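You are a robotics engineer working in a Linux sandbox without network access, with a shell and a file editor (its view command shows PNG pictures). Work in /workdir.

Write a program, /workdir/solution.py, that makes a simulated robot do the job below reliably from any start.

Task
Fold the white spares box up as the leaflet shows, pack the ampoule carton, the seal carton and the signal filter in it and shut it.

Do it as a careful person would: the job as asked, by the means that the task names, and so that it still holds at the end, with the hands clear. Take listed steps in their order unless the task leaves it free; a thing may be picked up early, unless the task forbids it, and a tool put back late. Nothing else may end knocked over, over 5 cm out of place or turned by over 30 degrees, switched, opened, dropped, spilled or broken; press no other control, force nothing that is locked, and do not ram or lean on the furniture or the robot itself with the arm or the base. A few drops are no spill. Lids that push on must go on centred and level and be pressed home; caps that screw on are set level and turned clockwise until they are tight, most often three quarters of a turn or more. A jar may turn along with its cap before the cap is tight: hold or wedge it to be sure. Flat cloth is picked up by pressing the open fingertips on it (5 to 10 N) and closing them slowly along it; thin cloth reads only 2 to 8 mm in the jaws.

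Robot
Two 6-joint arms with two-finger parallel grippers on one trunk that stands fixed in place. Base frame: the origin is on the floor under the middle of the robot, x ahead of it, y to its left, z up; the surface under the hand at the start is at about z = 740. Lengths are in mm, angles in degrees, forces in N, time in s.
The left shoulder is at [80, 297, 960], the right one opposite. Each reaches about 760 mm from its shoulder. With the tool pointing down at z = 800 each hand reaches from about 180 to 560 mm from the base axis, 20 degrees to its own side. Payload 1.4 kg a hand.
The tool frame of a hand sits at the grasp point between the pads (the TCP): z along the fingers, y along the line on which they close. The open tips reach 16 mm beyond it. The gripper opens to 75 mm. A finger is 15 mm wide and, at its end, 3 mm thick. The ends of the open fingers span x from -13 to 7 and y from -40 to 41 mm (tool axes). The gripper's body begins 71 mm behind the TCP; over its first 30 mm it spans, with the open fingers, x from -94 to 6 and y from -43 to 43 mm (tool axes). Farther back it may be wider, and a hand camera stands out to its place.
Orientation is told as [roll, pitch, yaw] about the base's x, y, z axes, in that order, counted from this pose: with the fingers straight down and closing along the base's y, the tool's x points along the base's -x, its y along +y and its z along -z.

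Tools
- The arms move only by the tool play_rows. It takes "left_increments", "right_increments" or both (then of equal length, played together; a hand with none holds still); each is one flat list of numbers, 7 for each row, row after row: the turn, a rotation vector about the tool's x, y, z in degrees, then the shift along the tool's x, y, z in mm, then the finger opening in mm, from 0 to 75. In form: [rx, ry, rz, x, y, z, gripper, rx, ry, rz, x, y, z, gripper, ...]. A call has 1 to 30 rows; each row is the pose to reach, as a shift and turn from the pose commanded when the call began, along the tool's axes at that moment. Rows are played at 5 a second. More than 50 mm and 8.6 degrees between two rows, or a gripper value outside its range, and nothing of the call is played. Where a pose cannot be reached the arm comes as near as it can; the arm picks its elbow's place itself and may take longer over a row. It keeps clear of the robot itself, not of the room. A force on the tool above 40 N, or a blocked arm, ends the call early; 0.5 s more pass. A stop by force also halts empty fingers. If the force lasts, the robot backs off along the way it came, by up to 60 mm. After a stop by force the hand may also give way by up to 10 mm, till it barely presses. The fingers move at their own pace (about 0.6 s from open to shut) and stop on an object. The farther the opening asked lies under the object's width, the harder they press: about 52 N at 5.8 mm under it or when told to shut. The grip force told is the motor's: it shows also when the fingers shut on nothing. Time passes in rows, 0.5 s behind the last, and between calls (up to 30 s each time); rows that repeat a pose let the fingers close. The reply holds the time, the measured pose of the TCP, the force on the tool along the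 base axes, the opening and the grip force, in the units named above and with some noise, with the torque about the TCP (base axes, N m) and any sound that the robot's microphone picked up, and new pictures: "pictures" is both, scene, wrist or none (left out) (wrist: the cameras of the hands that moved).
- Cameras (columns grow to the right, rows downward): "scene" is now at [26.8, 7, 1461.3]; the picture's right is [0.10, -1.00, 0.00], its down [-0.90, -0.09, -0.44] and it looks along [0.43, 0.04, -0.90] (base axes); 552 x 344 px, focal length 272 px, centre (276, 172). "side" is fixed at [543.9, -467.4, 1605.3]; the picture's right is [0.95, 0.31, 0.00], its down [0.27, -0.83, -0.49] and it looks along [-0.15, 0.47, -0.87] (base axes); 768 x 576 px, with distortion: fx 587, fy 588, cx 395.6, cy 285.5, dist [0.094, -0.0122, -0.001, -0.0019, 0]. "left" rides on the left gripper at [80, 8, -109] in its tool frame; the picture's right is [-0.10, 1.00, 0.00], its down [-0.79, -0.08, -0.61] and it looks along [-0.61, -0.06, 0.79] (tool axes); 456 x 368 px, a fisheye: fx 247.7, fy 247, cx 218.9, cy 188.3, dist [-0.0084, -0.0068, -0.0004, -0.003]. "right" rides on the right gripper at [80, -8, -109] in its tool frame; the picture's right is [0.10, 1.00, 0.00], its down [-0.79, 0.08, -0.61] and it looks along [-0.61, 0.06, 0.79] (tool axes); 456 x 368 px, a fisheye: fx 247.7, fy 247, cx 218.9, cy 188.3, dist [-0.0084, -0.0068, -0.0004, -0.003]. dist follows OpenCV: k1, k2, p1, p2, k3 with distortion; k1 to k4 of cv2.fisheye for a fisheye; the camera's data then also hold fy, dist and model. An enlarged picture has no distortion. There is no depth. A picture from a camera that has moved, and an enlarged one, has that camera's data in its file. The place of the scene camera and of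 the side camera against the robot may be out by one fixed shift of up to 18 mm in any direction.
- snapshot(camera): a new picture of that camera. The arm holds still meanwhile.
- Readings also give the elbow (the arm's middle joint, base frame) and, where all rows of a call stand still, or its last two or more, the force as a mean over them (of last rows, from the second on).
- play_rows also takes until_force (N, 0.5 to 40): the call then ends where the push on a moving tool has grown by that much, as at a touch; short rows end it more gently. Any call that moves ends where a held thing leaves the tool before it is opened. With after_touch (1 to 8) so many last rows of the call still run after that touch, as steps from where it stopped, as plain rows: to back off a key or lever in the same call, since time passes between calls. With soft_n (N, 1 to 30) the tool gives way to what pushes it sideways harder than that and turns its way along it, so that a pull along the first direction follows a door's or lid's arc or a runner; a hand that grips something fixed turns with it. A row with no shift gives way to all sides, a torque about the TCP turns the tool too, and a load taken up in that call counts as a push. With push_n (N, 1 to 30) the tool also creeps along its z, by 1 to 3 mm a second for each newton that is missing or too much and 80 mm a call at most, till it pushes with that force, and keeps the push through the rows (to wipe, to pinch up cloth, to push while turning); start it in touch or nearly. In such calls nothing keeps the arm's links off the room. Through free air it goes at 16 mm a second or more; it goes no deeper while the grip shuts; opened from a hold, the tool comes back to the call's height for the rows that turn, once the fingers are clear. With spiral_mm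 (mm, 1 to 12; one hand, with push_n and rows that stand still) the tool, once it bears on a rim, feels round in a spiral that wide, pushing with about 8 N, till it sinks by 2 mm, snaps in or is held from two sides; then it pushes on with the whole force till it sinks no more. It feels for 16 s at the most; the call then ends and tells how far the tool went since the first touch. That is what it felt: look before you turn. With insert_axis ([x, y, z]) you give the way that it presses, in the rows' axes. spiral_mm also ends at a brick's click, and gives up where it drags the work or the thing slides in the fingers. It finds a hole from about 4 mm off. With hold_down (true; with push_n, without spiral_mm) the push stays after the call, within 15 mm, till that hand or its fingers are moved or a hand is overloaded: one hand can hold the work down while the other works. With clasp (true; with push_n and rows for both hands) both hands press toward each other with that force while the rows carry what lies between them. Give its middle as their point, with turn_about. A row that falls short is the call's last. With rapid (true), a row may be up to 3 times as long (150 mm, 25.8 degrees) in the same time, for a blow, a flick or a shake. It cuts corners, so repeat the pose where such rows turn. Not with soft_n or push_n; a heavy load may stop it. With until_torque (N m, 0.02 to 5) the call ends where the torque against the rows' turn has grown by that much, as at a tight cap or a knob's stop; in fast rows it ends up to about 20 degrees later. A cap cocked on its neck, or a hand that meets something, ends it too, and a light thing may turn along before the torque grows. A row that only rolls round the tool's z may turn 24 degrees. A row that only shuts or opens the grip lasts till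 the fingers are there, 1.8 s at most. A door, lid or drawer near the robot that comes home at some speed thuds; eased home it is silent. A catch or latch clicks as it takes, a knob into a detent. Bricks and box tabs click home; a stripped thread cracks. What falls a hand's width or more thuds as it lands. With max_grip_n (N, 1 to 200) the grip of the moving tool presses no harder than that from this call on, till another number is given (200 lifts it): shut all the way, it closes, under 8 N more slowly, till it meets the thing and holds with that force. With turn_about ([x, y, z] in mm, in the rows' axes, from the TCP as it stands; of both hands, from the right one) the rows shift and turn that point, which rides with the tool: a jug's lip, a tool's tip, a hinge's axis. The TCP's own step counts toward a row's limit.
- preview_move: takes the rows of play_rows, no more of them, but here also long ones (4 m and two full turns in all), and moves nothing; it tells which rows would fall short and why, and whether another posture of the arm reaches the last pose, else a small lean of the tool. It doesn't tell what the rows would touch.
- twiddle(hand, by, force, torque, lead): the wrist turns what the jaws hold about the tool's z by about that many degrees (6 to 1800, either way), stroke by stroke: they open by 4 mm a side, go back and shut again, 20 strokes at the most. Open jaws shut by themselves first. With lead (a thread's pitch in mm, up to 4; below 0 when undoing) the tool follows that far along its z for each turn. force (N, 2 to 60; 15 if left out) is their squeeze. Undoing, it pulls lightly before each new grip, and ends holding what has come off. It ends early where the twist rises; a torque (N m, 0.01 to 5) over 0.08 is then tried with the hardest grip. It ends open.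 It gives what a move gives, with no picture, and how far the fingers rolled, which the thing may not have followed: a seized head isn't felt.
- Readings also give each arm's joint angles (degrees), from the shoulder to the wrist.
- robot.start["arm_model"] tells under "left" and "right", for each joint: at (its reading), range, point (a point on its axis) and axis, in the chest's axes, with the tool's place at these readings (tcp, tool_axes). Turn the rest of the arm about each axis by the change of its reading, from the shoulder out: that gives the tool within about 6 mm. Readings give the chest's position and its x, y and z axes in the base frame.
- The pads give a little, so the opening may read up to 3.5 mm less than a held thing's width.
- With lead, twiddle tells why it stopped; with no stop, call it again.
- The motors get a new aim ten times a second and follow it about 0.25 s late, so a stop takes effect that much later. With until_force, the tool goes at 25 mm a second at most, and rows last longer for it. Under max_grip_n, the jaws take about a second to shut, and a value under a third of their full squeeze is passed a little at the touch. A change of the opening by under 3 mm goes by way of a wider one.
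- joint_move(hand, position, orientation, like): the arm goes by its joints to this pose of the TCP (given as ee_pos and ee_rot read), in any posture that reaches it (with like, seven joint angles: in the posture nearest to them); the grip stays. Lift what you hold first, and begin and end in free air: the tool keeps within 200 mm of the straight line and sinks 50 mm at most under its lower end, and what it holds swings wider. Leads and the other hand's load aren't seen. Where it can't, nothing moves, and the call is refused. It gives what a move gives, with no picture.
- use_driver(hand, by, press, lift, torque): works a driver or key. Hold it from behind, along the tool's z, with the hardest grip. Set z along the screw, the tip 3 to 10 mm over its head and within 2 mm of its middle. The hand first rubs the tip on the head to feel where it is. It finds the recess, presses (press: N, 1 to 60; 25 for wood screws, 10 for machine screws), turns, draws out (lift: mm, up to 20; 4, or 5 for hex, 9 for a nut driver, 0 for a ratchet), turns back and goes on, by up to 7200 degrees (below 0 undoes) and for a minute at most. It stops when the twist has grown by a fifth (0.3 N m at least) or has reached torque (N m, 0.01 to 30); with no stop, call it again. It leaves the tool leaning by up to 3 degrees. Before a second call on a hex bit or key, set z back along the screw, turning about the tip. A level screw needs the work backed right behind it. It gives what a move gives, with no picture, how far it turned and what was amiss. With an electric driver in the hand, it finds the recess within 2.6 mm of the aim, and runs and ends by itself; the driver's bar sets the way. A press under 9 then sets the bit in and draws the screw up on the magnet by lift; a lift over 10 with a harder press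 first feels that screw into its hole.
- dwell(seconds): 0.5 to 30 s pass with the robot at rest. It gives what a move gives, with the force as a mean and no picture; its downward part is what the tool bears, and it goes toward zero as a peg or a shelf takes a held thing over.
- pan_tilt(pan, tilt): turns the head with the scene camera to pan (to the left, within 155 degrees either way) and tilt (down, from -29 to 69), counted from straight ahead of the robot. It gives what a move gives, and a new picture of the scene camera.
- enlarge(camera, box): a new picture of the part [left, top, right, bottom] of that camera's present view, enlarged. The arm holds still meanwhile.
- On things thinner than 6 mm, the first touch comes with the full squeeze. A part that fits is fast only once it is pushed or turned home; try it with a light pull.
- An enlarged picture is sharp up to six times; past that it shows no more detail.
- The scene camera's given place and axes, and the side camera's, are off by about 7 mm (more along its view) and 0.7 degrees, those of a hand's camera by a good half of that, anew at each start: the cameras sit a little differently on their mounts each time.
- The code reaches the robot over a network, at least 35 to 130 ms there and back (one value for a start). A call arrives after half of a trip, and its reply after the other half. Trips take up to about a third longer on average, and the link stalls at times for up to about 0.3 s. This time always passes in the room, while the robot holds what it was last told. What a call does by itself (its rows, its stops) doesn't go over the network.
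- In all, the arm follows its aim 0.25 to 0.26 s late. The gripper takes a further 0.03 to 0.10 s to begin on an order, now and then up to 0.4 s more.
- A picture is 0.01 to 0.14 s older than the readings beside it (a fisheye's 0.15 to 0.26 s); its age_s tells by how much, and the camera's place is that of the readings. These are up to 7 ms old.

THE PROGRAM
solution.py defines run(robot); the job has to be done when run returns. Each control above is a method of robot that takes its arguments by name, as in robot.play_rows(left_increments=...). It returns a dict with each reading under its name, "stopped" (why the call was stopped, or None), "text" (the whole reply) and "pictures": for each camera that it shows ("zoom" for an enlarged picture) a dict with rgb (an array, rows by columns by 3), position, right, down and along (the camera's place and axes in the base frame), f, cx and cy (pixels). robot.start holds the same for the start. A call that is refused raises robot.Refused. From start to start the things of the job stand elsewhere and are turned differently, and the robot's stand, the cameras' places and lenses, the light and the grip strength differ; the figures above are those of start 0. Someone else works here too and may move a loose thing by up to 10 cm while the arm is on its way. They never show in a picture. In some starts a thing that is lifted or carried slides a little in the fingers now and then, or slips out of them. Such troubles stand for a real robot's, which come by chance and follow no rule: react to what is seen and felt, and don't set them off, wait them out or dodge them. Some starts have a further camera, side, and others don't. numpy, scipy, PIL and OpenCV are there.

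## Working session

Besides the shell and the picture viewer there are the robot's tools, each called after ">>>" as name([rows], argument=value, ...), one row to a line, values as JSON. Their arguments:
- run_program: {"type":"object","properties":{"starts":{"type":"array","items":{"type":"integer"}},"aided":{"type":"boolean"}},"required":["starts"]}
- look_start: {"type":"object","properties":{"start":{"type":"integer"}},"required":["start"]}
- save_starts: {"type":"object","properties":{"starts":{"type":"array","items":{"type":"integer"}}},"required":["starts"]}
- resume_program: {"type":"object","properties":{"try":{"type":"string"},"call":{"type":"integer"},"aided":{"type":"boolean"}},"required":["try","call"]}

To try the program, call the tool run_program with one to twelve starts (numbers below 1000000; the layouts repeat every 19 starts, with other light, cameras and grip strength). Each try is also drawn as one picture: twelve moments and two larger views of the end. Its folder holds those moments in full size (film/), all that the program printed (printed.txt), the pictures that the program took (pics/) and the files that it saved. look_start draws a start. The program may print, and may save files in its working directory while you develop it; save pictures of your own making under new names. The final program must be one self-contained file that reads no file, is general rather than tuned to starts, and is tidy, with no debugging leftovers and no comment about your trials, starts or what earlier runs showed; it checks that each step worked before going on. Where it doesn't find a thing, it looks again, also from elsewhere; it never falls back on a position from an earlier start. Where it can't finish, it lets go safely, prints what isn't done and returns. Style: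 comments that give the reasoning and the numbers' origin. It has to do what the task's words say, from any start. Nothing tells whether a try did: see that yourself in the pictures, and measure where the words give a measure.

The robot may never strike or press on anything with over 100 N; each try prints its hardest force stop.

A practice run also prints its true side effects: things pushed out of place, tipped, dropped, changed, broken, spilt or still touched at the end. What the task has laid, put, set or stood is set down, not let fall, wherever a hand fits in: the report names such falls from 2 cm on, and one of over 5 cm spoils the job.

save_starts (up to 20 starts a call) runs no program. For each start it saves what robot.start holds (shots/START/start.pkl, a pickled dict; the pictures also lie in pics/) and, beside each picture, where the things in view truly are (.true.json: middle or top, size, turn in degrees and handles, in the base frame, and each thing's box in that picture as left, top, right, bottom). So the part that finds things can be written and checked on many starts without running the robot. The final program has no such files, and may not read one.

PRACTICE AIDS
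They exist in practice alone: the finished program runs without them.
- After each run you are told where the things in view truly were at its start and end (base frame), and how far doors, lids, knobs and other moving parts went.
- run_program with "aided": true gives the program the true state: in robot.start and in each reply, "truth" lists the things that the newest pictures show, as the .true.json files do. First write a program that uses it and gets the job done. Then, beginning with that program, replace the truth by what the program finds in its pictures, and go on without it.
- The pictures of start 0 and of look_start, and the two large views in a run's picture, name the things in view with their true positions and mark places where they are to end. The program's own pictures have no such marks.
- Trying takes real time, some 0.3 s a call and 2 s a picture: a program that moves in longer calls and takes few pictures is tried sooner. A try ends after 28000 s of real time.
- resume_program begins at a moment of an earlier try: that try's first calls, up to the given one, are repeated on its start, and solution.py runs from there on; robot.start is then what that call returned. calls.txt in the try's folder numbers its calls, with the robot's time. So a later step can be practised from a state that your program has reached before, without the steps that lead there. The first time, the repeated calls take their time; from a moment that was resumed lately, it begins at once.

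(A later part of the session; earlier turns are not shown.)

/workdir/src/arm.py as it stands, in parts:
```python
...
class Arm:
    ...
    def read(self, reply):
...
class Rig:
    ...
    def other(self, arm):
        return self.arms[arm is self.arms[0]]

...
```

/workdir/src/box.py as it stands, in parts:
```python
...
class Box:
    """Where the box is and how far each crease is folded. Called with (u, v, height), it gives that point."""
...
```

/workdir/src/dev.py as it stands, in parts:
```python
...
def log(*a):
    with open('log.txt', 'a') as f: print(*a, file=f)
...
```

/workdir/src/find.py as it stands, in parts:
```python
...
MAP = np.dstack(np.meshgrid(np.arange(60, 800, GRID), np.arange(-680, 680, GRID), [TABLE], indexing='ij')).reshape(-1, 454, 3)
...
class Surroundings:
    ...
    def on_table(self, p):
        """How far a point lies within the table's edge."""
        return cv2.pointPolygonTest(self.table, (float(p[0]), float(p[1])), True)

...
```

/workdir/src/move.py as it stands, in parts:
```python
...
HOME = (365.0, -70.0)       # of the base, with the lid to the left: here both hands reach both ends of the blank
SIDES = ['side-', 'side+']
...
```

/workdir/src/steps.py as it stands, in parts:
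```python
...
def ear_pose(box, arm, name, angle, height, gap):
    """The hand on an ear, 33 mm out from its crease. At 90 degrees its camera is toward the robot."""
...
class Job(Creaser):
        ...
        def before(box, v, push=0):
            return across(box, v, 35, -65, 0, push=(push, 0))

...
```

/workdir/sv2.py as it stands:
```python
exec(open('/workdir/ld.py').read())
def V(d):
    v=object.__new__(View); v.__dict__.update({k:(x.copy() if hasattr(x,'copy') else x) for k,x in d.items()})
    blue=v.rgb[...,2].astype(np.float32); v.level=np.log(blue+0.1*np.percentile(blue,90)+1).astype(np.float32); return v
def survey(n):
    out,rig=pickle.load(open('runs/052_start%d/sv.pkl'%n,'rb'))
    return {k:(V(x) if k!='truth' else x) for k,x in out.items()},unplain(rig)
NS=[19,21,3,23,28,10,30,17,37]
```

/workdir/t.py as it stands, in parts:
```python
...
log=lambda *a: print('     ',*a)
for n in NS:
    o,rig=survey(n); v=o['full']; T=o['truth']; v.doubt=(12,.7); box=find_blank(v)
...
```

```bash
cd /workdir; cat > ed.py <<'E'
def sub(f,a,b):
    f='/workdir/src/'+f+'.py'; s=open(f).read(); assert s.count(a)==1,(f,a,s.count(a)); open(f,'w').write(s.replace(a,b))
E
python3 - <<'E'
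from ed import sub
sub('find','''        self.table = cv2.convexHull(MAP[brown & (labels == labels[covered][0])][:, :2].astype(np.float32))
''','''        # The robot's platform may hide the near edge, but there is table under the blank's middle part.
        self.table = cv2.convexHull(np.r_[MAP[brown & (labels == labels[covered][0])], box.footing()][:, :2].astype(np.float32))
''')
sub('box','''    def edges(self):''','''    def footing(self):
        """The corners of the part that hands press on, and that needs the table under it."""
        return np.array([self(u, v, 0) for u in (-100, 100) for v in (-130, 200)])

    def edges(self):''')
sub('move','''[self.around.on_table(box(u, v, 0)) + 10 for u in (-100, 100) for v in (-130, 200)]''','''[self.around.on_table(p) + 10 for p in box.footing()]''')
sub('move','''            if fine and not at_home:
                return option
            # Only a box with a side to hold it by can be turned.
            turnable, flip = any(self.box.angle[side] > 70 for side in SIDES), self.box.flip
            origin = Box(HOME[0], flip * HOME[1], 90 - 90 * flip, self.box.angle) if turnable else self.box
''','''            # Only a box with a side to hold it by can be turned.
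            turnable, flip = any(self.box.angle[side] > 70 for side in SIDES), self.box.flip
            origin = Box(HOME[0], flip * HOME[1], 90 - 90 * flip, self.box.angle) if turnable else self.box
            if fine and (not at_home or self.box.distance(origin) < 45):
                return option
''')
sub('move','''            off = np.linalg.norm(target.edges() - self.box.edges(), axis=1).max()
            if off < (30 if fine else 8):''','''            if self.box.distance(target) < (30 if fine else 8):''')
sub('box','''    def edges(self):''','''    def distance(self, other):
        """How far the box would have to move to lie like another."""
        return np.linalg.norm(self.footing() - other.footing(), axis=1).max()

    def edges(self):''')
sub('job','np.linalg.norm(self.box.edges() - before.edges(), axis=1).max() < 6','self.box.distance(before) < 6')
sub('steps','((0, 110), (90, 44), (160, 44))','((0, 95), (90, 44), (160, 44))')
sub('steps','ear_pose(self.box, arm, name, now, 110, 55)','ear_pose(self.box, arm, name, now, 95, 55)')
sub('steps','for height in (44, 44, 120)]','for height in (44, 44, 110)]')
E
sed -i 's/^for n in NS:/for n in [21,3,23]:/' t.py; python3 t.py; ./mk
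```

```text
21 [284.74  13.35 740.  ] -16 [498.  52. 740.] 152.68234
   side+ right (-35, 1) room 7 fits 2 0.0s
   -> move [365. -85.] 15.000000000000002
   side- right (-55, 1) room 14 fits 15 2.5s
   -> move [335. -85.] 0.0
   fe [65, 16, 38, 16, 58, 52, 30] fits 18
   be [72, 17, 40, 18, 16, 23, 21] fits 18
   front [10, 29, 56, 55, 54, 56] fits 18
   wing+ left (15, -1) room 6 fits 18 0.0s
   -> move [375. -70.] 0.0
   wing- left (-15, 1) room 8 fits 17 3.1s
   flap left (0, -1) room 30 fits 17 0.0s
   back [60, 43, 34, 23] fits 17
   pack [78, 51, 26] fits 22
   shut [41, 62, 76, 59, 77] fits 22
3 [285.05  52.32 740.  ] -1 [501. 145. 740.] 183.0184
   side+ left (-55, -1) room 8 fits 10 0.0s
   -> move [375. -85.] 15.000000000000002
   side- right (-55, 1) room 17 fits 39 1.7s
   -> move [365. -70.] 7.499999999999999
   fe [65, 53, 41, 50, 48, 43, 40] fits 24
   be [107, 22, 40, 40, 17, 25, 18] fits 24
   front [29, 41, 121, 109, 99, 90] fits 24
   wing+ left (-15, -1) room 8 fits 24 0.0s
   -> move [ 385. -100.] 0.0
   wing- left (-15, 1) room 18 fits 15 0.4s
   flap left (0, -1) room 30 fits 15 0.0s
   back [84, 11, 37, 10] fits 15
   -> move [365. -70.] 0.0
   pack [78, 64, 33] fits 47
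   shut [40, 81, 76, 62, 100] fits 47
23 [ 402.63 -143.08  740.  ] -15 [657.  25. 740.] 231.0
   side- right (0, -1) room 30 fits 49 0.0s
   side+ right (35, 1) room 30 fits 49 0.0s
   -> move [365. -70.] 0.0
   fe [94, 22, 39, 44, 68, 72, 82] fits 43
   be [99, 18, 40, 44, 1, 8, 20] fits 43
   front [35, 59, 86, 86, 84, 85] fits 43
   wing+ left (0, -1) room 30 fits 43 0.0s
   -> move [385. -70.] 0.0
   wing- left (-15, 1) room 17 fits 63 0.1s
   flap left (0, -1) room 30 fits 63 0.0s
   back [104, 105, 94, 19] fits 63
   pack [86, 47, 19] fits 63
   shut [86, 120, 75, 62, 120] fits 63
```

>>> run_program(starts=[16,19,3,28], aided=true)

```text
start 16: the program ran to its end; ended at 737 s after 473 calls; force stops 0; side effects: none; picture: runs/053_start16/film.png
truly, at the start (base frame, mm): white spares box middle [379.0, -60.0, 741.0], turned -2.0 degrees; ampoule carton middle [331.0, -437.0, 750.0], turned -107.0 degrees; white spares box inside top [379.0, -58.0, 743.0], turned -2.0 degrees; seal carton middle [614.0, -366.0, 750.0], turned -179.0 degrees; signal filter middle [469.0, 313.0, 750.0], turned 12.0 degrees; white spares box inner wall middle [374.0, -219.0, 741.0], turned to -0.0 degrees (shut 90.0, open 0.0); white spares box wall top middle [374.0, -193.0, 741.0], turned to -0.0 degrees (shut 90.0, open 0.0); white spares box lid flap middle [389.0, 243.0, 741.0], turned to 0.0 degrees (shut 90.0, open 0.0); white spares box left front ear middle [250.0, -163.0, 741.0], turned to -0.0 degrees (shut 90.0, open 0.0); white spares box front wall middle [375.0, -165.0, 741.0], turned to -0.0 degrees (shut 90.0, open 0.0); white spares box left side middle [253.0, -55.0, 741.0], turned to 0.0 degrees (shut 90.0, open 0.0); white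 spares box right front ear middle [501.0, -171.0, 741.0], turned to -0.0 degrees (shut 90.0, open 0.0); white spares box lid middle [386.0, 147.0, 741.0], turned to 0.0 degrees (shut 90.0, open 0.0); white spares box left lid wing middle [271.0, 154.0, 741.0], turned to 0.0 degrees (shut 90.0, open 0.0); white spares box right side middle [505.0, -64.0, 741.0], turned to 0.0 degrees (shut 90.0, open 0.0); white spares box right lid wing middle [502.0, 146.0, 741.0], turned to 0.0 degrees (shut 90.0, open 0.0)
truly, at the end (base frame, mm): white spares box middle [336.0, 45.0, 741.0], turned -2.0 degrees; ampoule carton middle [331.0, -437.0, 750.0], turned -107.0 degrees; white spares box inside top [336.0, 47.0, 743.0], turned -2.0 degrees; seal carton middle [614.0, -366.0, 750.0], turned -179.0 degrees; signal filter middle [344.0, 383.0, 750.0], turned -1.0 degrees; white spares box lid flap middle [346.0, 347.0, 742.0], turned to 0.3 degrees (shut 90.0, open 0.0); white spares box left lid wing middle [228.0, 258.0, 742.0], turned to 0.6 degrees (shut 90.0, open 0.0); white spares box lid middle [343.0, 251.0, 741.0], turned to 0.0 degrees (shut 90.0, open 0.0); white spares box right lid wing middle [458.0, 250.0, 742.0], turned to 0.3 degrees (shut 90.0, open 0.0); white spares box left back ear middle [251.0, 125.0, 775.0], turned to 92.0 degrees (shut 90.0, open 0.0); white spares box back wall middle [339.0, 151.0, 741.0], turned to 0.0 degrees (shut 90.0, open 0.0)
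truly, parts that move: white spares box inner wall turns from 90 (shut) to 0 (open) degrees: -0 at the start, -0 to 98.9 on the way, 33.5 at the end; white spares box wall top turns from 90 (shut) to 0 (open) degrees: -0 at the start, -2.5 to 39.2 on the way, 11.8 at the end; white spares box lid flap turns from 90 (shut) to 0 (open) degrees: 0 at the start, 0 to 0.4 on the way, 0.3 at the end; white spares box left front ear turns from 90 (shut) to 0 (open) degrees: -0 at the start, -12.8 to 159.2 on the way, 90.5 at the end; white spares box front wall turns from 90 (shut) to 0 (open) degrees: -0 at the start, -8.2 to 105.4 on the way, 58.5 at the end; white spares box left side turns from 90 (shut) to 0 (open) degrees: 0 at the start, 0 to 142.3 on the way, 65.4 at the end; white spares box right front ear turns from 90 (shut) to 0 (open) degrees: -0 at the start, -12.3 to 148.7 on the way, 84.4 at the end; white spares box lid turns from 90 (shut) to 0 (open) degrees: 0 at the start, -0.3 to 1.2 on the way, 0 at the end
FAILED roll_front Trouble('the box is not where it was thought to be')

start 19: the program ran to its end; ended at 1122 s after 720 calls; force stops 2, the hardest at 40 N; side effects: kit rings was dropped, not set down; seal carton was let fall 20 cm into its place; picture: runs/053_start19/film.png
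truly, at the start (base frame, mm): white spares box middle [404.0, 127.0, 741.0], turned -171.0 degrees; ampoule carton middle [305.0, -240.0, 750.0], turned 169.0 degrees; white spares box inside top [404.0, 125.0, 743.0], turned -171.0 degrees; seal carton middle [448.0, -326.0, 750.0], turned 103.0 degrees; signal filter middle [331.0, 407.0, 750.0], turned -118.0 degrees; white spares box right lid wing middle [320.0, -97.0, 741.0], turned to 0.0 degrees (shut 90.0, open 0.0); white spares box right side middle [279.0, 108.0, 741.0], turned to 0.0 degrees (shut 90.0, open 0.0); white spares box right front ear middle [264.0, 215.0, 741.0], turned to -0.0 degrees (shut 90.0, open 0.0); white spares box right back ear middle [295.0, 4.0, 741.0], turned to 0.0 degrees (shut 90.0, open 0.0); white spares box front wall middle [388.0, 232.0, 741.0], turned to -0.0 degrees (shut 90.0, open 0.0); white spares box wall top middle [384.0, 259.0, 741.0], turned to -0.0 degrees (shut 90.0, open 0.0); white spares box inner wall middle [380.0, 285.0, 741.0], turned to 0.0 degrees (shut 90.0, open 0.0); white spares box lid middle [434.0, -77.0, 741.0], turned to 0.0 degrees (shut 90.0, open 0.0); white spares box back wall middle [419.0, 22.0, 741.0], turned to -0.0 degrees (shut 90.0, open 0.0); white spares box lid flap middle [448.0, -172.0, 741.0], turned to 0.0 degrees (shut 90.0, open 0.0); white spares box left side middle [528.0, 146.0, 741.0], turned to 0.0 degrees (shut 90.0, open 0.0)
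truly, at the end (base frame, mm): white spares box middle [362.0, 71.0, 741.0], turned -178.0 degrees; ampoule carton middle [318.0, 37.0, 753.0], turned -178.0 degrees; white spares box inside top [362.0, 70.0, 743.0], turned -178.0 degrees; seal carton middle [484.0, -135.0, 750.0], turned 140.0 degrees; signal filter middle [331.0, 407.0, 750.0], turned -118.0 degrees; white spares box right front ear middle [287.0, 148.0, 766.0], turned to 89.6 degrees (shut 90.0, open 0.0); white spares box wall top middle [359.0, 150.0, 790.0], turned to 80.0 degrees (shut 90.0, open 0.0); white spares box front wall middle [359.0, 153.0, 766.0], turned to 89.5 degrees (shut 90.0, open 0.0); white spares box inner wall middle [359.0, 146.0, 767.0], turned to 99.0 degrees (shut 90.0, open 0.0); white spares box lid flap middle [367.0, -100.0, 930.0], turned to 56.2 degrees (shut 90.0, open 0.0); white spares box left front ear middle [432.0, 152.0, 766.0], turned to 89.6 degrees (shut 90.0, open 0.0)
truly, parts that move: white spares box right lid wing turns from 90 (shut) to 0 (open) degrees: 0 at the start, 0 to 168.4 on the way, 94.3 at the end; white spares box right side turns from 90 (shut) to 0 (open) degrees: 0 at the start, 0 to 141.7 on the way, 89.2 at the end; white spares box right front ear turns from 90 (shut) to 0 (open) degrees: -0 at the start, -11.2 to 159.4 on the way, 89.6 at the end; white spares box right back ear turns from 90 (shut) to 0 (open) degrees: 0 at the start, -11.4 to 160.1 on the way, 92.5 at the end; white spares box front wall turns from 90 (shut) to 0 (open) degrees: -0 at the start, -4.1 to 91.6 on the way, 89.5 at the end; white spares box wall top turns from 90 (shut) to 0 (open) degrees: -0 at the start, -0.2 to 96.8 on the way, 80 at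 the end; white spares box inner wall turns from 90 (shut) to 0 (open) degrees: 0 at the start, 0 to 109.3 on the way, 99 at the end; white spares box lid turns from 90 (shut) to 0 (open) degrees: 0 at the start, -0.4 to 21.7 on the way, 19.7 at the end
FAILED pack Trouble('the seal carton was not found')

start 3: the program ran to its end; ended at 161 s after 122 calls; force stops 0; side effects: none; picture: runs/053_start3/film.png
truly, at the start (base frame, mm): white spares box middle [276.0, 56.0, 741.0], turned 0.0 degrees; ampoule carton middle [282.0, -290.0, 750.0], turned 163.0 degrees; white spares box inside top [276.0, 58.0, 743.0], turned 0.0 degrees; seal carton middle [265.0, -193.0, 750.0], turned -138.0 degrees; signal filter middle [325.0, 508.0, 750.0], turned 18.0 degrees; white spares box inner wall middle [275.0, -104.0, 741.0], turned to -0.0 degrees (shut 90.0, open 0.0); white spares box wall top middle [275.0, -77.0, 741.0], turned to -0.0 degrees (shut 90.0, open 0.0); white spares box front wall middle [275.0, -50.0, 741.0], turned to -0.0 degrees (shut 90.0, open 0.0); white spares box right front ear middle [401.0, -52.0, 741.0], turned to -0.0 degrees (shut 90.0, open 0.0); white spares box right side middle [402.0, 56.0, 741.0], turned to 0.0 degrees (shut 90.0, open 0.0); white spares box left front ear middle [150.0, -51.0, 741.0], turned to -0.0 degrees (shut 90.0, open 0.0); white spares box back wall middle [276.0, 162.0, 741.0], turned to -0.0 degrees (shut 90.0, open 0.0); white spares box lid middle [277.0, 262.0, 741.0], turned to 0.0 degrees (shut 90.0, open 0.0); white spares box right back ear middle [402.0, 161.0, 741.0], turned to 0.0 degrees (shut 90.0, open 0.0); white spares box left side middle [150.0, 57.0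, 741.0], turned to 0.0 degrees (shut 90.0, open 0.0); white spares box left back ear middle [151.0, 162.0, 741.0], turned to 0.0 degrees (shut 90.0, open 0.0)
truly, at the end (base frame, mm): white spares box middle [276.0, 56.0, 741.0], turned 0.0 degrees; ampoule carton middle [282.0, -290.0, 750.0], turned 163.0 degrees; white spares box inside top [276.0, 58.0, 743.0], turned 0.0 degrees; seal carton middle [213.0, -206.0, 750.0], turned -136.0 degrees; signal filter middle [325.0, 508.0, 750.0], turned 18.0 degrees; white spares box lid flap middle [277.0, 359.0, 741.0], turned to 0.0 degrees (shut 90.0, open 0.0); white spares box lid middle [277.0, 262.0, 741.0], turned to 0.0 degrees (shut 90.0, open 0.0); white spares box left lid wing middle [162.0, 266.0, 741.0], turned to 0.0 degrees (shut 90.0, open 0.0); white spares box right lid wing middle [392.0, 265.0, 741.0], turned to 0.0 degrees (shut 90.0, open 0.0); white spares box back wall middle [276.0, 162.0, 741.0], turned to -0.0 degrees (shut 90.0, open 0.0); white spares box left back ear middle [151.0, 162.0, 741.0], turned to 0.0 degrees (shut 90.0, open 0.0); white spares box right back ear middle [402.0, 161.0, 741.0], turned to 0.0 degrees (shut 90.0, open 0.0)
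truly, parts that move: white spares box inner wall turns from 90 (shut) to 0 (open) degrees: -0 at the start, -0 to -0 on the way, -0 at the end; white spares box wall top turns from 90 (shut) to 0 (open) degrees: -0 at the start, -0 to -0 on the way, -0 at the end; white spares box front wall turns from 90 (shut) to 0 (open) degrees: -0 at the start, -0 to -0 on the way, -0 at the end; white spares box right front ear turns from 90 (shut) to 0 (open) degrees: -0 at the start, -0 to -0 on the way, -0 at the end; white spares box right side turns from 90 (shut) to 0 (open) degrees: 0 at the start, 0 to 0 on the way, 0 at the end; white spares box left front ear turns from 90 (shut) to 0 (open) degrees: -0 at the start, -0 to -0 on the way, -0 at the end; white spares box back wall turns from 90 (shut) to 0 (open) degrees: -0 at the start, -0 to -0 on the way, -0 at the end; white spares box lid turns from 90 (shut) to 0 (open) degrees: 0 at the start, 0 to 0 on the way, 0 at the end
FAILED prepare Trouble('the seal carton was not found')

start 28: the program ran to its end; ended at 1092 s after 718 calls; force stops 1, the hardest at 40 N; side effects: none; picture: runs/053_start28/film.png
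truly, at the start (base frame, mm): white spares box middle [421.0, -63.0, 741.0], turned -18.0 degrees; ampoule carton middle [474.0, -328.0, 750.0], turned -164.0 degrees; white spares box inside top [422.0, -61.0, 743.0], turned -18.0 degrees; seal carton middle [460.0, -421.0, 750.0], turned 178.0 degrees; signal filter middle [467.0, 362.0, 750.0], turned 145.0 degrees; white spares box left back ear middle [334.0, 75.0, 741.0], turned to 0.0 degrees (shut 90.0, open 0.0); white spares box left side middle [301.0, -25.0, 741.0], turned to 0.0 degrees (shut 90.0, open 0.0); white spares box left lid wing middle [375.0, 171.0, 741.0], turned to 0.0 degrees (shut 90.0, open 0.0); white spares box left front ear middle [269.0, -127.0, 741.0], turned to -0.0 degrees (shut 90.0, open 0.0); white spares box back wall middle [453.0, 38.0, 741.0], turned to -0.0 degrees (shut 90.0, open 0.0); white spares box lid middle [484.0, 133.0, 741.0], turned to 0.0 degrees (shut 90.0, open 0.0); white spares box front wall middle [389.0, -164.0, 741.0], turned to -0.0 degrees (shut 90.0, open 0.0); white spares box wall top middle [381.0, -190.0, 741.0], turned to -0.0 degrees (shut 90.0, open 0.0); white spares box inner wall middle [373.0, -216.0, 741.0], turned to -0.0 degrees (shut 90.0, open 0.0); white spares box lid flap middle [513.0, 225.0, 741.0], turned to 0.0 degrees (shut 90.0, open 0.0); white spares box right back ear middle [573.0, -1.0, 741.0], turned to 0.0 degrees (shut 90.0, open 0.0)
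truly, at the end (base frame, mm): white spares box middle [366.0, -27.0, 742.0], turned -1.0 degrees; ampoule carton middle [338.0, -378.0, 750.0], turned -178.0 degrees; white spares box inside top [366.0, -25.0, 743.0], turned -1.0 degrees; seal carton middle [460.0, -421.0, 750.0], turned 178.0 degrees; signal filter middle [467.0, 362.0, 750.0], turned 145.0 degrees; white spares box lid flap middle [371.0, 276.0, 742.0], turned to 0.4 degrees (shut 90.0, open 0.0); white spares box left lid wing middle [254.0, 184.0, 742.0], turned to 0.3 degrees (shut 90.0, open 0.0); white spares box lid middle [369.0, 180.0, 741.0], turned to 0.0 degrees (shut 90.0, open 0.0); white spares box inner wall middle [365.0, -135.0, 807.0], turned to 3.8 degrees (shut 90.0, open 0.0); white spares box wall top middle [364.0, -141.0, 780.0], turned to 50.7 degrees (shut 90.0, open 0.0)
truly, parts that move: white spares box left back ear turns from 90 (shut) to 0 (open) degrees: 0 at the start, -14.9 to 160.1 on the way, 93.5 at the end; white spares box left side turns from 90 (shut) to 0 (open) degrees: 0 at the start, 0 to 143.4 on the way, 82.5 at the end; white spares box left lid wing turns from 90 (shut) to 0 (open) degrees: 0 at the start, 0 to 0.3 on the way, 0.3 at the end; white spares box left front ear turns from 90 (shut) to 0 (open) degrees: -0 at the start, -14.7 to 159.7 on the way, 91.3 at the end; white spares box back wall turns from 90 (shut) to 0 (open) degrees: -0 at the start, -3.4 to 2.3 on the way, -0 at the end; white spares box lid turns from 90 (shut) to 0 (open) degrees: 0 at the start, -0.3 to 2.6 on the way, 0 at the end; white spares box front wall turns from 90 (shut) to 0 (open) degrees: -0 at the start, -9.4 to 104 on the way, 47.1 at the end; white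 spares box wall top turns from 90 (shut) to 0 (open) degrees: -0 at the start, -0.3 to 96.7 on the way, 50.7 at the end
FAILED roll_front Trouble('the box is not where it was thought to be')
```

```bash
cd /workdir; cat > l3 <<'E'
#!/bin/bash
# l3 RUN START [from-mark [to-mark]]
cd /workdir; f=runs/$(printf %03d $1)_start$2/log.txt
if [ -n "$3" ]; then sed -n "/MARK $3/,/MARK ${4:-NONE}/p" $f; else cat $f; fi | sed -E 's/(s-|s\+|fe-|fe\+|be-|be\+)=(8[0-9]|9[0-9])\?? //g; s/np.float64//g' | cut -c1-${W:-190}
E
chmod +x l3; ./l3 53 3; echo; ./l3 53 16 roll_front
```

```text
MARK prepare 0 0
survey [284.6  53.3 740. ] -0.9166980188943322 leaflet [501. 145. 740.] edge 182.56999  | 276 56 741 y0 t0
cal left 8 [0.5 1.2 0.5 1.2 1.1 0.8 1.  1.2] t64  | 276 56 741 y0 t0
  look1 316/321 [284.9  53.6  -0.1] y-1.0    TRUE  | 276 56 741 y0 t0
cal right 10 [1.5 0.9 0.6 1.1 0.9 1.4 1.  0.5 1.4 1.3] t121  | 276 56 741 y0 t0
  look2 316/321 [284.9  53.6  -0. ] y-1.0    TRUE  | 276 56 741 y0 t0
  item ampoule carton [ 289.3 -290.4] 166.0 t125 ('TRUE', [282.0, -290.0, 750.0], 163.0, 0)
Traceback (most recent call last):
  File "solution.py", line 1919, in run
    getattr(job, f)()
    ~~~~~~~~~~~~~~~^^
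  File "solution.py", line 1550, in prepare
    self.clear_table()
    ~~~~~~~~~~~~~~~~^^
  File "solution.py", line 1334, in clear_table
    self.locate(name)
    ~~~~~~~~~~~^^^^^^
  File "solution.py", line 1087, in locate
    raise Trouble('the %s was not found' % name)
<run_path>.Trouble: the seal carton was not found

END t161  | 276 56 741 y0 t0

MARK roll_front 348 543.8
arrange () fine False fits 15 target [365. -70.] 0.0 score 15
move_box right ['side+', -20, -1] room 23
  look32 236/285 235/295 392/446 [328.1 -65.7  -0.1] y6.1 s+=79   TRUE s+=79 | 320 -63 742 y6 t0
  look33 256/296 244/292 439/486 [362.6 -69.1  -0.1] y0.3   TRUE | 353 -67 741 y0 t0
  look34 223/312 126/133 539/589 [362.  -71.8   0.3] y0.3   TRUE | 353 -67 741 y0 t0
lifted l t579 [-103.4  -18.    55.6] F [-0.1  0.4 -1.6] g 1.9 58.0 | 352 -65 760 y1 t8
  look35 108/215 121/176 346/399 [360.1 -57.8  -0. ] y1.1 fw=5   TRUE fw=3 top=2 iw=2 | 350 -52 741 y1 t0
rolled r t594 [-20.1 -63.3  35.5] F [-0.8 -0.2  6.5] g 38.4 0.2 fw=91 top=36 iw=85 | 350 -52 741 y1 t0
    > play_rows stopped in row 3 (right hand): the held thing left the tool; the commanded pose is now the measured one
TROUBLE the right hand was stopped on its way fw=88 top=37 iw=99 | 348 -51 741 y1 t0
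  look36 615/677 [356.5 -47.4  -0.3] y1.0 fw=45 top=61? iw=18?   TRUE fw=50 top=20 iw=53 | 348 -42 741 y1 t0
  look37 171/258 130/136 634/677 [357.3 -43.6   0.3] y1.1 fw=45 top=61 iw=18   TRUE fw=50 top=20 iw=53 | 348 -42 741 y1 t0
rolled r t634 [-29.5 -87.1  18.6] F [-5.3 -3.7  2.7] g 38.9 4.3 fw=61 top=22 iw=62 | 348 -42 741 y1 t0
    > play_rows stopped in row 7 (right hand): the held thing left the tool; the commanded pose is now the measured one
TROUBLE the left hand was stopped on its way fw=54 top=21 iw=53 | 350 -36 741 y0 t0
  look38 489/589 [358.1 -40.6  -0.2] y0.4 fw=98? top=2? iw=3? s-=79   TRUE fw=50 top=21 iw=53 | 350 -35 741 y0 t0
  look39 97/226 133/138 505/601 [360.3 -37.5   0.4] y0.5 fw=97 top=2 iw=3 s-=78   TRUE fw=50 top=21 iw=53 | 350 -35 741 y0 t0
rolled r t672 [-29.7 -91.   19.4] F [-2.6 -3.   1.1] g 37.6 0.1 fw=57 top=21 iw=53 | 350 -35 741 y0 t0
lift r t684 [-13.3 -70.9  24.6] F [-0.2  2.7  6. ] g 2.4 24.7 s+=79 fw=84 top=-1 iw=8 | 356 -19 741 y2 t0
full r t685 [-16.5 -73.2  24.3] F [-4.3 -1.5  5. ] g 2.2 57.8 s+=79 fw=87 top=-2 iw=8 | 357 -22 741 y2 t0
sunk 20 r t690 [-15.5 -67.6  25.1] F [-6.3 -0.6 16.6] g 2.2 58.0 s-=69 s+=69 fe-=149 fe+=149 fw=104 top=-2 iw=8 | 357 -22 741 y2 t0
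lift r t695 [-10.  -76.8  24.1] F [-0.1  1.3  6.9] g 2.5 25.1 s-=68 s+=68 fw=85 top=-2 iw=9 | 361 -26 741 y1 t0
full r t696 [-12.1 -78.5  23.7] F [-4.2 -2.4  7.8] g 2.4 57.6 s-=68 s+=68 fw=88 top=-2 iw=8 | 361 -27 741 y1 t0
sunk 20 r t701 [-10.7 -72.   24.2] F [-0.2  0.4 16. ] g 2.4 57.1 s-=66 s+=65 fe-=144 fe+=143 fw=105 top=-2 iw=8 | 361 -27 741 y1 t0
lift r t707 [ -9.5 -77.9  24.3] F [1.7 1.5 6.8] g 2.5 24.3 s-=66 s+=65 fw=86 top=-2 iw=6 | 363 -28 741 y1 t0
full r t708 [-11.8 -78.2  24. ] F [-1.5  0.   5.5] g 2.3 57.8 s-=66 s+=65 fw=88 top=-2 iw=5 | 363 -28 741 y1 t0
sunk 20 r t713 [-11.6 -73.4  24.4] F [-2.8 -0.1 14.8] g 2.3 57.9 s-=64 s+=63 fe-=140 fe+=139 fw=105 top=-2 iw=5 | 363 -28 741 y1 t0
  look40 153/290 172/334 329/484 [371.7 -24.7   0.3] y-0.5 fw=74 top=83 iw=99 s-=78   TRUE s-=65 s+=65 fw=58 top=12 iw=34 | 362 -22 742 y-1 t0
arrange () fine True fits 26 target [365. -70.] 0.0 score 15
move_box right ['side-', 20, -1] room 30
  look41 32/260 50/295 29/231 [360.   -7.3  -0.1] y2.4 fw=74 top=83 iw=99 s-=78   TRUE s-=65 fw=58 top=12 iw=34 | 336 45 741 y-2 t0
TROUBLE the box is not where it was thought to be s-=65 fw=58 top=12 iw=34 | 336 45 741 y-2 t0
  look42 400/591 [343.   39.5  -0.2] y-2.2 fw=95 top=-3? iw=-3? s-=74   TRUE | 336 45 741 y-2 t0
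Traceback (most recent call last):
  File "solution.py", line 1919, in run
    getattr(job, f)()
    ~~~~~~~~~~~~~~~^^
  File "solution.py", line 1681, in roll_front
    self.attempt(action, lambda: any(clicked) and self.box.angle['front'] > 84, {'front': (0, 100), 'top': (0, 90), 'inner': (0, 100)})
    ~~~~~~~~~~~~^^^^^^^^^^^^^^^^^^^^^^^^^^^^^^^^^^^^^^^^^^^^^^^^^^^^^^^^^^^^^^^^^^^^^^^^^^^^^^^^^^^^^^^^^^^^^^^^^^^^^^^^^^^^^^^^^^^^^^^
  File "solution.py", line 1126, in attempt
    raise Trouble(reason)
<run_path>.Trouble: the box is not where it was thought to be

END t737 | 336 45 741 y-2 t0
```

```bash
cd /workdir; ./l3 53 28 roll_front | head -40; echo; ./l3 53 19 roll_front crease_lid;  ./l3 53 19 raise_back | head -40; grep -h -A14 "MARK s_roll" runs/041*/log.txt runs/043*/log.txt| cut -c1-200 | sed -E 's/(s-|s\+|fe-|fe\+|be-|be\+)=[0-9]+ //g'
```

```text
MARK roll_front 510 786.9
arrange () fine False fits -14 target [375. -70.] 0.0 score 14
move_box left ['side-', -20, 1] room 30
  look51 146/172 176/199 8/13 [358.9 -28.9  -0.1] y4.9 s+=78   TRUE s+=77 | 348 -28 742 y5 t0
  look52 162/187 202/232 26/30 [373.3 -68.3   0.1] y0.9 s+=77   TRUE s+=77 | 362 -68 742 y1 t0
  look53 284/312 125/134 556/578 [374.8 -65.5  -0. ] y0.8 s+=77   TRUE s+=77 | 362 -68 742 y1 t0
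lifted l t823 [-105.1  -16.5   51.7] F [-2.8  6.3 -0.3] g 2.1 60.0 s+=77 | 360 -66 759 y1 t8
  look54 153/201 107/156 324/389 [370.  -49.1  -0.6] y1.6 fw=4 s+=78   TRUE s+=77 fw=2 top=2 iw=2 | 357 -51 741 y2 t0
rolled r t838 [-21.4 -64.4  44. ] F [-2.7 -3.6 14.1] g 38.1 0.3 fe-=109 fe+=114 fw=91 top=84 iw=14 | 357 -51 741 y2 t0
lift r t848 [-18.9 -72.2  51.9] F [ 0.4 -1.9 23.4] g 0.0 46.3 fe-=100 fe+=102 fw=91 top=85 iw=4 | 358 -49 741 y2 t0
full r t850 [-21.5 -73.3  51.8] F [-4.  -4.5 24.6] g 0.0 46.2 fe-=100 fe+=102 fw=91 top=85 iw=4 | 358 -49 741 y2 t0
sunk 20 r t854 [-23.8 -90.5   2.4] F [-4.4 -6.6  7.4] g 0.0 46.2 s+=79 fw=31 top=94 iw=10 | 358 4 742 y-1 t0
lift r t860 [-20.2 -78.7   6.9] F [ 1.6  1.6 -0.5] g 0.0 33.4 s+=79 fw=47 top=52 iw=5 | 354 13 742 y1 t0
full r t861 [-21.2 -79.6  10. ] F [-2.5 -0.6 -0.5] g 0.0 33.9 s+=79 fw=47 top=52 iw=5 | 354 13 742 y1 t0
sunk 20 r t866 [-20.7 -82.4   2. ] F [-1.6 -3.5  6.3] g 0.0 33.6 s+=79 fw=37 top=91 iw=9 | 355 13 742 y2 t0
lift r t872 [-21.3 -78.3   6.9] F [1.6 1.  0.3] g 0.2 34.0 s+=79 fw=47 top=52 iw=5 | 355 15 742 y1 t0
full r t873 [-20.6 -79.4  10.3] F [-0.9 -0.3  0.1] g 0.2 34.2 s+=79 fw=47 top=52 iw=5 | 355 15 742 y1 t0
sunk 20 r t877 [-19.6 -81.5   1.6] F [-1.  -2.3  5.1] g 0.2 33.6 s+=79 fw=36 top=91 iw=10 | 356 15 742 y2 t0
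  look55 79/278 33/269 123/474 [370.3 -33.3  -0.3] y1.4 fw=65? top=82 iw=98 s+=79   TRUE s+=79 fw=45 top=52 iw=5 | 356 15 742 y1 t0
TROUBLE the box is not where it was thought to be s+=79 fw=45 top=52 iw=5 | 356 15 742 y1 t0
  look56 452/586 [368.   15.5  -0.7] y1.4 fw=97 top=-1? s+=79   TRUE  | 356 15 742 y1 t0
arrange () fine True fits 3 target [375. -70.] 0.0 score 14
move_box left ['side-', 20, 1] room 30
  look57 135/195 68/118 3/20 [367.7  14.6  -0. ] y1.5 fw=97 top=-1   TRUE s+=79 fw=45 top=52 iw=5 | 356 15 742 y1 t0
  look58 145/216 125/266 24/30 [375.9 -71.3  -0.2] y0.5 fw=95 top=-1   TRUE s+=78 fw=45 top=52 iw=5 | 363 -71 742 y0 t0
  look59 83/219 130/137 442/518 [375.8 -65.4   0.5] y0.2 fw=97 top=-1 s+=79   TRUE s+=78 fw=45 top=52 iw=5 | 363 -71 742 y0 t0
rolled r t934 [-26.3 -84.   16.7] F [-2.3 -2.1  1.4] g 38.1 0.6 s+=78 fw=64 top=52 iw=5 | 363 -71 741 y0 t0
lift r t945 [-12.9 -62.   24.5] F [-1.5  1.6  9.8] g 1.9 49.1 s+=77 fw=82 top=7 iw=-2 | 369 -44 741 y1 t0
full r t946 [-14.  -61.9  24.1] F [-0.9  0.6  8.8] g 2.1 60.0 s+=77 fw=84 top=7 iw=-2 | 369 -44 741 y1 t0
sunk 20 r t950 [-14.8 -55.8  23.2] F [-4.4  0.6 16.8] g 2.1 60.3 s-=71 s+=71 fe-=144 fe+=146 fw=102 top=6 iw=-2 | 370 -44 741 y1 t0
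lift r t957 [ -5.7 -68.6  22.9] F [ 1.8 -0.1  6.8] g 2.5 24.5 s-=70 s+=70 fw=83 top=6 iw=-2 | 375 -52 741 y1 t0
full r t958 [ -8.6 -67.7  22.5] F [-2.3 -0.3  6.4] g 1.9 59.9 s-=70 s+=70 fw=86 top=5 iw=-2 | 375 -52 741 y1 t0
sunk 20 r t962 [ -7.1 -62.1  21.9] F [-2.6  0.8 16.3] g 1.9 59.9 s-=68 s+=67 fe-=144 fe+=143 fw=104 top=5 iw=-2 | 375 -52 741 y1 t0
lift r t968 [ -6.1 -68.8  23. ] F [-0.  -0.5  8.2] g 2.5 30.6 s-=68 s+=67 fw=84 iw=-3 | 379 -52 741 y1 t0
full r t970 [ -6.2 -67.8  23. ] F [-0.8  0.6  8.1] g 2.5 30.7 s-=68 s+=67 fw=86 iw=-3 | 379 -52 741 y1 t0
sunk 20 r t974 [ -8.3 -63.7  21.9] F [-4.9 -1.2 16.5] g 2.5 31.5 s-=65 s+=64 fe-=137 fe+=134 fw=104 iw=-2 | 379 -52 741 y1 t0
  look60 160/249 194/323 365/473 [388.1 -47.7   0.6] y-0.1 fw=62 top=82 iw=98 s-=71 s+=79   TRUE s-=66 s+=64 fw=58 top=29 iw=4 | 379 -49 741 y0 t0
  look61 82/274 39/137 129/578 [402.6 -64.3   0. ] y-1.5 fw=61 top=82 iw=98 s-=69 s+=79   TRUE s-=66 s+=64 fw=12 top=38 iw=5 | 392 -112 742 y-1 t0
TROUBLE the box is not where it was thought to be s-=66 s+=64 fw=12 top=38 iw=5 | 392 -112 742 y-1 t0
  look62 439/507 [ 403.7 -110.3   -0.5] y-0.8 fw=27? top=41? iw=-9? s-=65 s+=79   TRUE s-=66 fw=29 top=28 iw=3 | 392 -112 742 y-1 t0

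MARK roll_front 380 587.5
arrange () fine False fits 16 target [375.  70.] 180.0 score 14
move_box left ['side-', -20, -1] room 30
  look35 183/245 239/288 399/467 [335.9  72.7  -0.3] y173.8   TRUE | 326 70 742 y174 t0
  look36 224/281 248/293 439/500 [373.7  69.   -0.4] y179.3   TRUE | 363 67 742 y180 t0
  look37 236/308 148/153 516/582 [374.1  71.4  -0. ] y179.2   TRUE | 363 67 742 y180 t0
lifted r t622 [104.  -15.3  53.8] F [ 0.9  3.4 -1.4] g 2.2 51.5 | 361 65 759 y180 t8
  look38 88/203 137/148 332/392 [369.9  57.7  -0. ] y179.0 fw=6   TRUE fw=4 top=2 iw=2 | 359 53 741 y179 t0
rolled l t638 [ 20.7 -68.5  48.8] F [ 3.3 -3.8 15.8] g 38.4 0.0 fe-=103 fe+=102 fw=92 top=53 iw=38 | 359 53 741 y179 t0
lift l t648 [ 15.9 -71.9  21.7] F [-2.2  1.9  5.2] g 11.9 23.5 fw=89 top=71 iw=103 | 360 50 742 y179 t0
full l t649 [ 19.8 -72.9  21.1] F [1.  0.  5.6] g 9.5 51.9 fw=90 top=70 iw=108 | 360 50 742 y179 t0
    > play_rows heard: click, click
sunk 17 l t653 [ 16.  -63.7  20.3] F [-1.2 -4.  16.7] g 11.8 52.0 fw=91 top=80 iw=100 | 362 40 741 y179 t0
  look39 145/243 216/309 359/483 [368.1  54.1  -0.3] y179.4 fw=91 top=83 iw=99 s+=74   TRUE fw=90 top=80 iw=99 | 359 51 742 y180 t0
MARK crease_lid 428 657.2
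MARK raise_back 620 964.9
arrange () fine True fits 39 target [365.  70.] 180.0 score 15
move_box left ['side+', 20, -1] room 24
  look61 149/191 333/401 220/231 [422.1  71.9  -0.1] y-176.1 fw=90 top=86 iw=102 fl=55 w-=95 w+=93   TRUE fw=90 top=80 iw=99 w+=94 | 412 70 741 y-175 t0
  look62 175/239 286/361 146/203 [369.8  66.3   0. ] y-179.6 fw=92 top=86 iw=102 fl=55 w-=94 w+=95   TRUE fw=90 top=80 iw=99 w+=94 fl=56 | 361 64 742 y-179 t0
  look63 233/335 51/71 439/573 [370.7  68.9   0.4] y-179.7 fw=91 top=86 iw=102 fl=55 w-=93 w+=95   TRUE w-=92 w+=94 fl=56 | 361 64 742 y-179 t0
swing r t1003 [ -1.6 203.4 178. ] F [ 0.8 -1.8 -5.7] g 2.1 52.3 fw=90 top=80 iw=99 bw=46 lid=9 fl=36 | 360 63 741 y-180 t0
off r t1006 [ -2.  282.2 142.9] F [-0.5 -0.4 -0.8] g 39.9 0.0 fw=90 top=80 iw=99 bw=15 fl=48 | 361 62 741 y-179 t0
up r t1014 [-0.1 72.4 51.1] F [-1.7  6.   2.6] g 0.1 39.2 fw=90 top=80 iw=99 bw=91 lid=22 | 362 72 741 y-178 t0
  look64 174/257 41/154 482/573 [371.8  73.9  -0.1] y-178.9 fw=91 top=86 iw=102 bw=43 lid=22 fl=55 w-=94 w+=94   TRUE fw=90 top=80 iw=99 bw=45 lid=20 | 362 71 741 y-178 t0
MARK pack 654 1031.5
  item ampoule carton [ 353.5 -372.3] 1.0 t1040 ('TRUE', [348.0, -379.0, 750.0], -180.0, 0)
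  item ampoule carton [ 357.7 -374. ] 179.0 t1043 ('TRUE', [348.0, -379.0, 750.0], -180.0, 0)
grip ampoule carton r t1048 [ 24.3 447.3   2.7] F [ 1.4 -0.3 -0.4] g 46.5 29.4 fw=90 top=80 iw=99 bw=45 lid=20 w-=92 w+=94 fl=56 | 362 71 741 y-178 t0
down ampoule carton r t1055 [41.2 30.2  6.9] F [-1.4  0.6 -0.3] g 46.5 29.9 fw=90 top=80 iw=99 bw=45 lid=20 w+=94 | 362 71 741 y-178 t0
  item ampoule carton [331.9  44.2] 1.0 t1058 ('TRUE', [318.0, 37.0, 753.0], -178.0, 0)
  item seal carton [ 455.  -373.3] 4.0 t1064 ('TRUE', [451.0, -379.0, 750.0], -179.0, 0)
  item seal carton [ 458.8 -374.3] 179.0 t1068 ('TRUE', [451.0, -379.0, 750.0], -179.0, 0)
grip seal carton r t1072 [-80.  448.7   2.1] F [-1.5  0.1  1. ] g 40.5 29.6 fw=90 top=80 iw=99 bw=45 lid=20 w-=92 w+=94 fl=56 | 362 71 741 y-178 t0
    > play_rows right hand out of reach, approached as far as the arm can: row 14 (row 14: joint 4 at its end (1 is at the shoulder); short by 13.0 mm and 0.0 degrees)
TROUBLE the right hand was stopped on its way top=80 bw=45 lid=20 w-=92 w+=94 fl=56 | 362 71 741 y-178 t0
    > play_rows right hand out of reach, approached as far as the arm can: row 2 (row 2: joint 4 at its end (1 is at the shoulder); short by 6.0 mm and 0.0 degrees)
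    > play_rows heard: thud
  look65 522/637 [372.   74.5  -0.3] y-178.9 fw=91 top=86 iw=102 bw=43 lid=22 fl=55 w-=95 w+=93   TRUE fw=90 top=80 iw=99 fl=56 | 362 71 741 y-178 t0
, self.top_between(grip.p, down.p, but=name) + 35)
    ~~~~~~~~~~^^^^^^^^^^^^^^^^^^^^^^^^^^^^^^^^^^^^^^^^^^^^^^^^^^^^^^^^^^^^^^^^^^^^^^^
  File "solution.py", line 691, in travel
    raise Trouble('the %s hand was stopped on its way' % arm.name)
<run_path>.Trouble: the right hand was stopped on its way

During handling of the above exception, another exception occurred:

Traceback (most recent call last):
  File "solution.py", line 1919, in run
    getattr(job, f)()
    ~~~~~~~~~~~~~~~^^
  File "solution.py", line 1768, in pack
    self.bring(name, partial(self.places_inside, name), self.packed)
    ~~~~~~~~~~^^^^^^^^^^^^^^^^^^^^^^^^^^^^^^^^^^^^^^^^^^^^^^^^^^^^^^
  File "solution.py", line 1315, in bring
MARK s_roll 296 451.5
under r t454 [ -19.2 -168.4   36.9] F [-1.6 -8.6 -0.8] g 0.0 42.6 fw=13 top=12 iw=11 | 345 -50 741 y2 t0
arc r t457 [-20.4 -91.   94.5] F [-2.1 -0.6  1.5] g 74.8 0.1 fw=63 top=35 iw=7 | 345 -50 741 y2 t0
up r t459 [-19.6 -69.3  94.7] F [ 1.7 -2.1 -0.7] g 74.8 0.0 fw=76 top=34 iw=7 | 345 -50 741 y2 t0
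over r t461 [-20.4 -39.4  65. ] F [-0.5 -0.4  6.6] g 60.2 1.3 fw=91 top=58 iw=13 | 345 -50 741 y2 t0
down r t463 [-20.1 -45.1  40.7] F [-2.1  0.8  6.7] g 45.4 1.6 fw=88 top=96 iw=16 | 345 -50 741 y2 t0
in r t465 [-21.4 -48.2  26.8] F [-2.7  0.7  5.9] g 38.7 1.9 fw=88 top=98 iw=39 | 345 -50 741 y2 t0
in2 r t468 [-19.3 -55.   19.3] F [-0.2  0.8  3.5] g 26.1 1.9 fw=89 top=98 iw=55 | 345 -50 741 y2 t0
shut r t470 [-21.4 -58.8  17.9] F [-2.5 -2.6  7. ] g 20.1 57.1 fw=89 top=95 iw=66 | 345 -50 741 y2 t0
fw=50 top=56 iw=34 | 345 -50 741 y2 t0
MARK end 331 477.8
```

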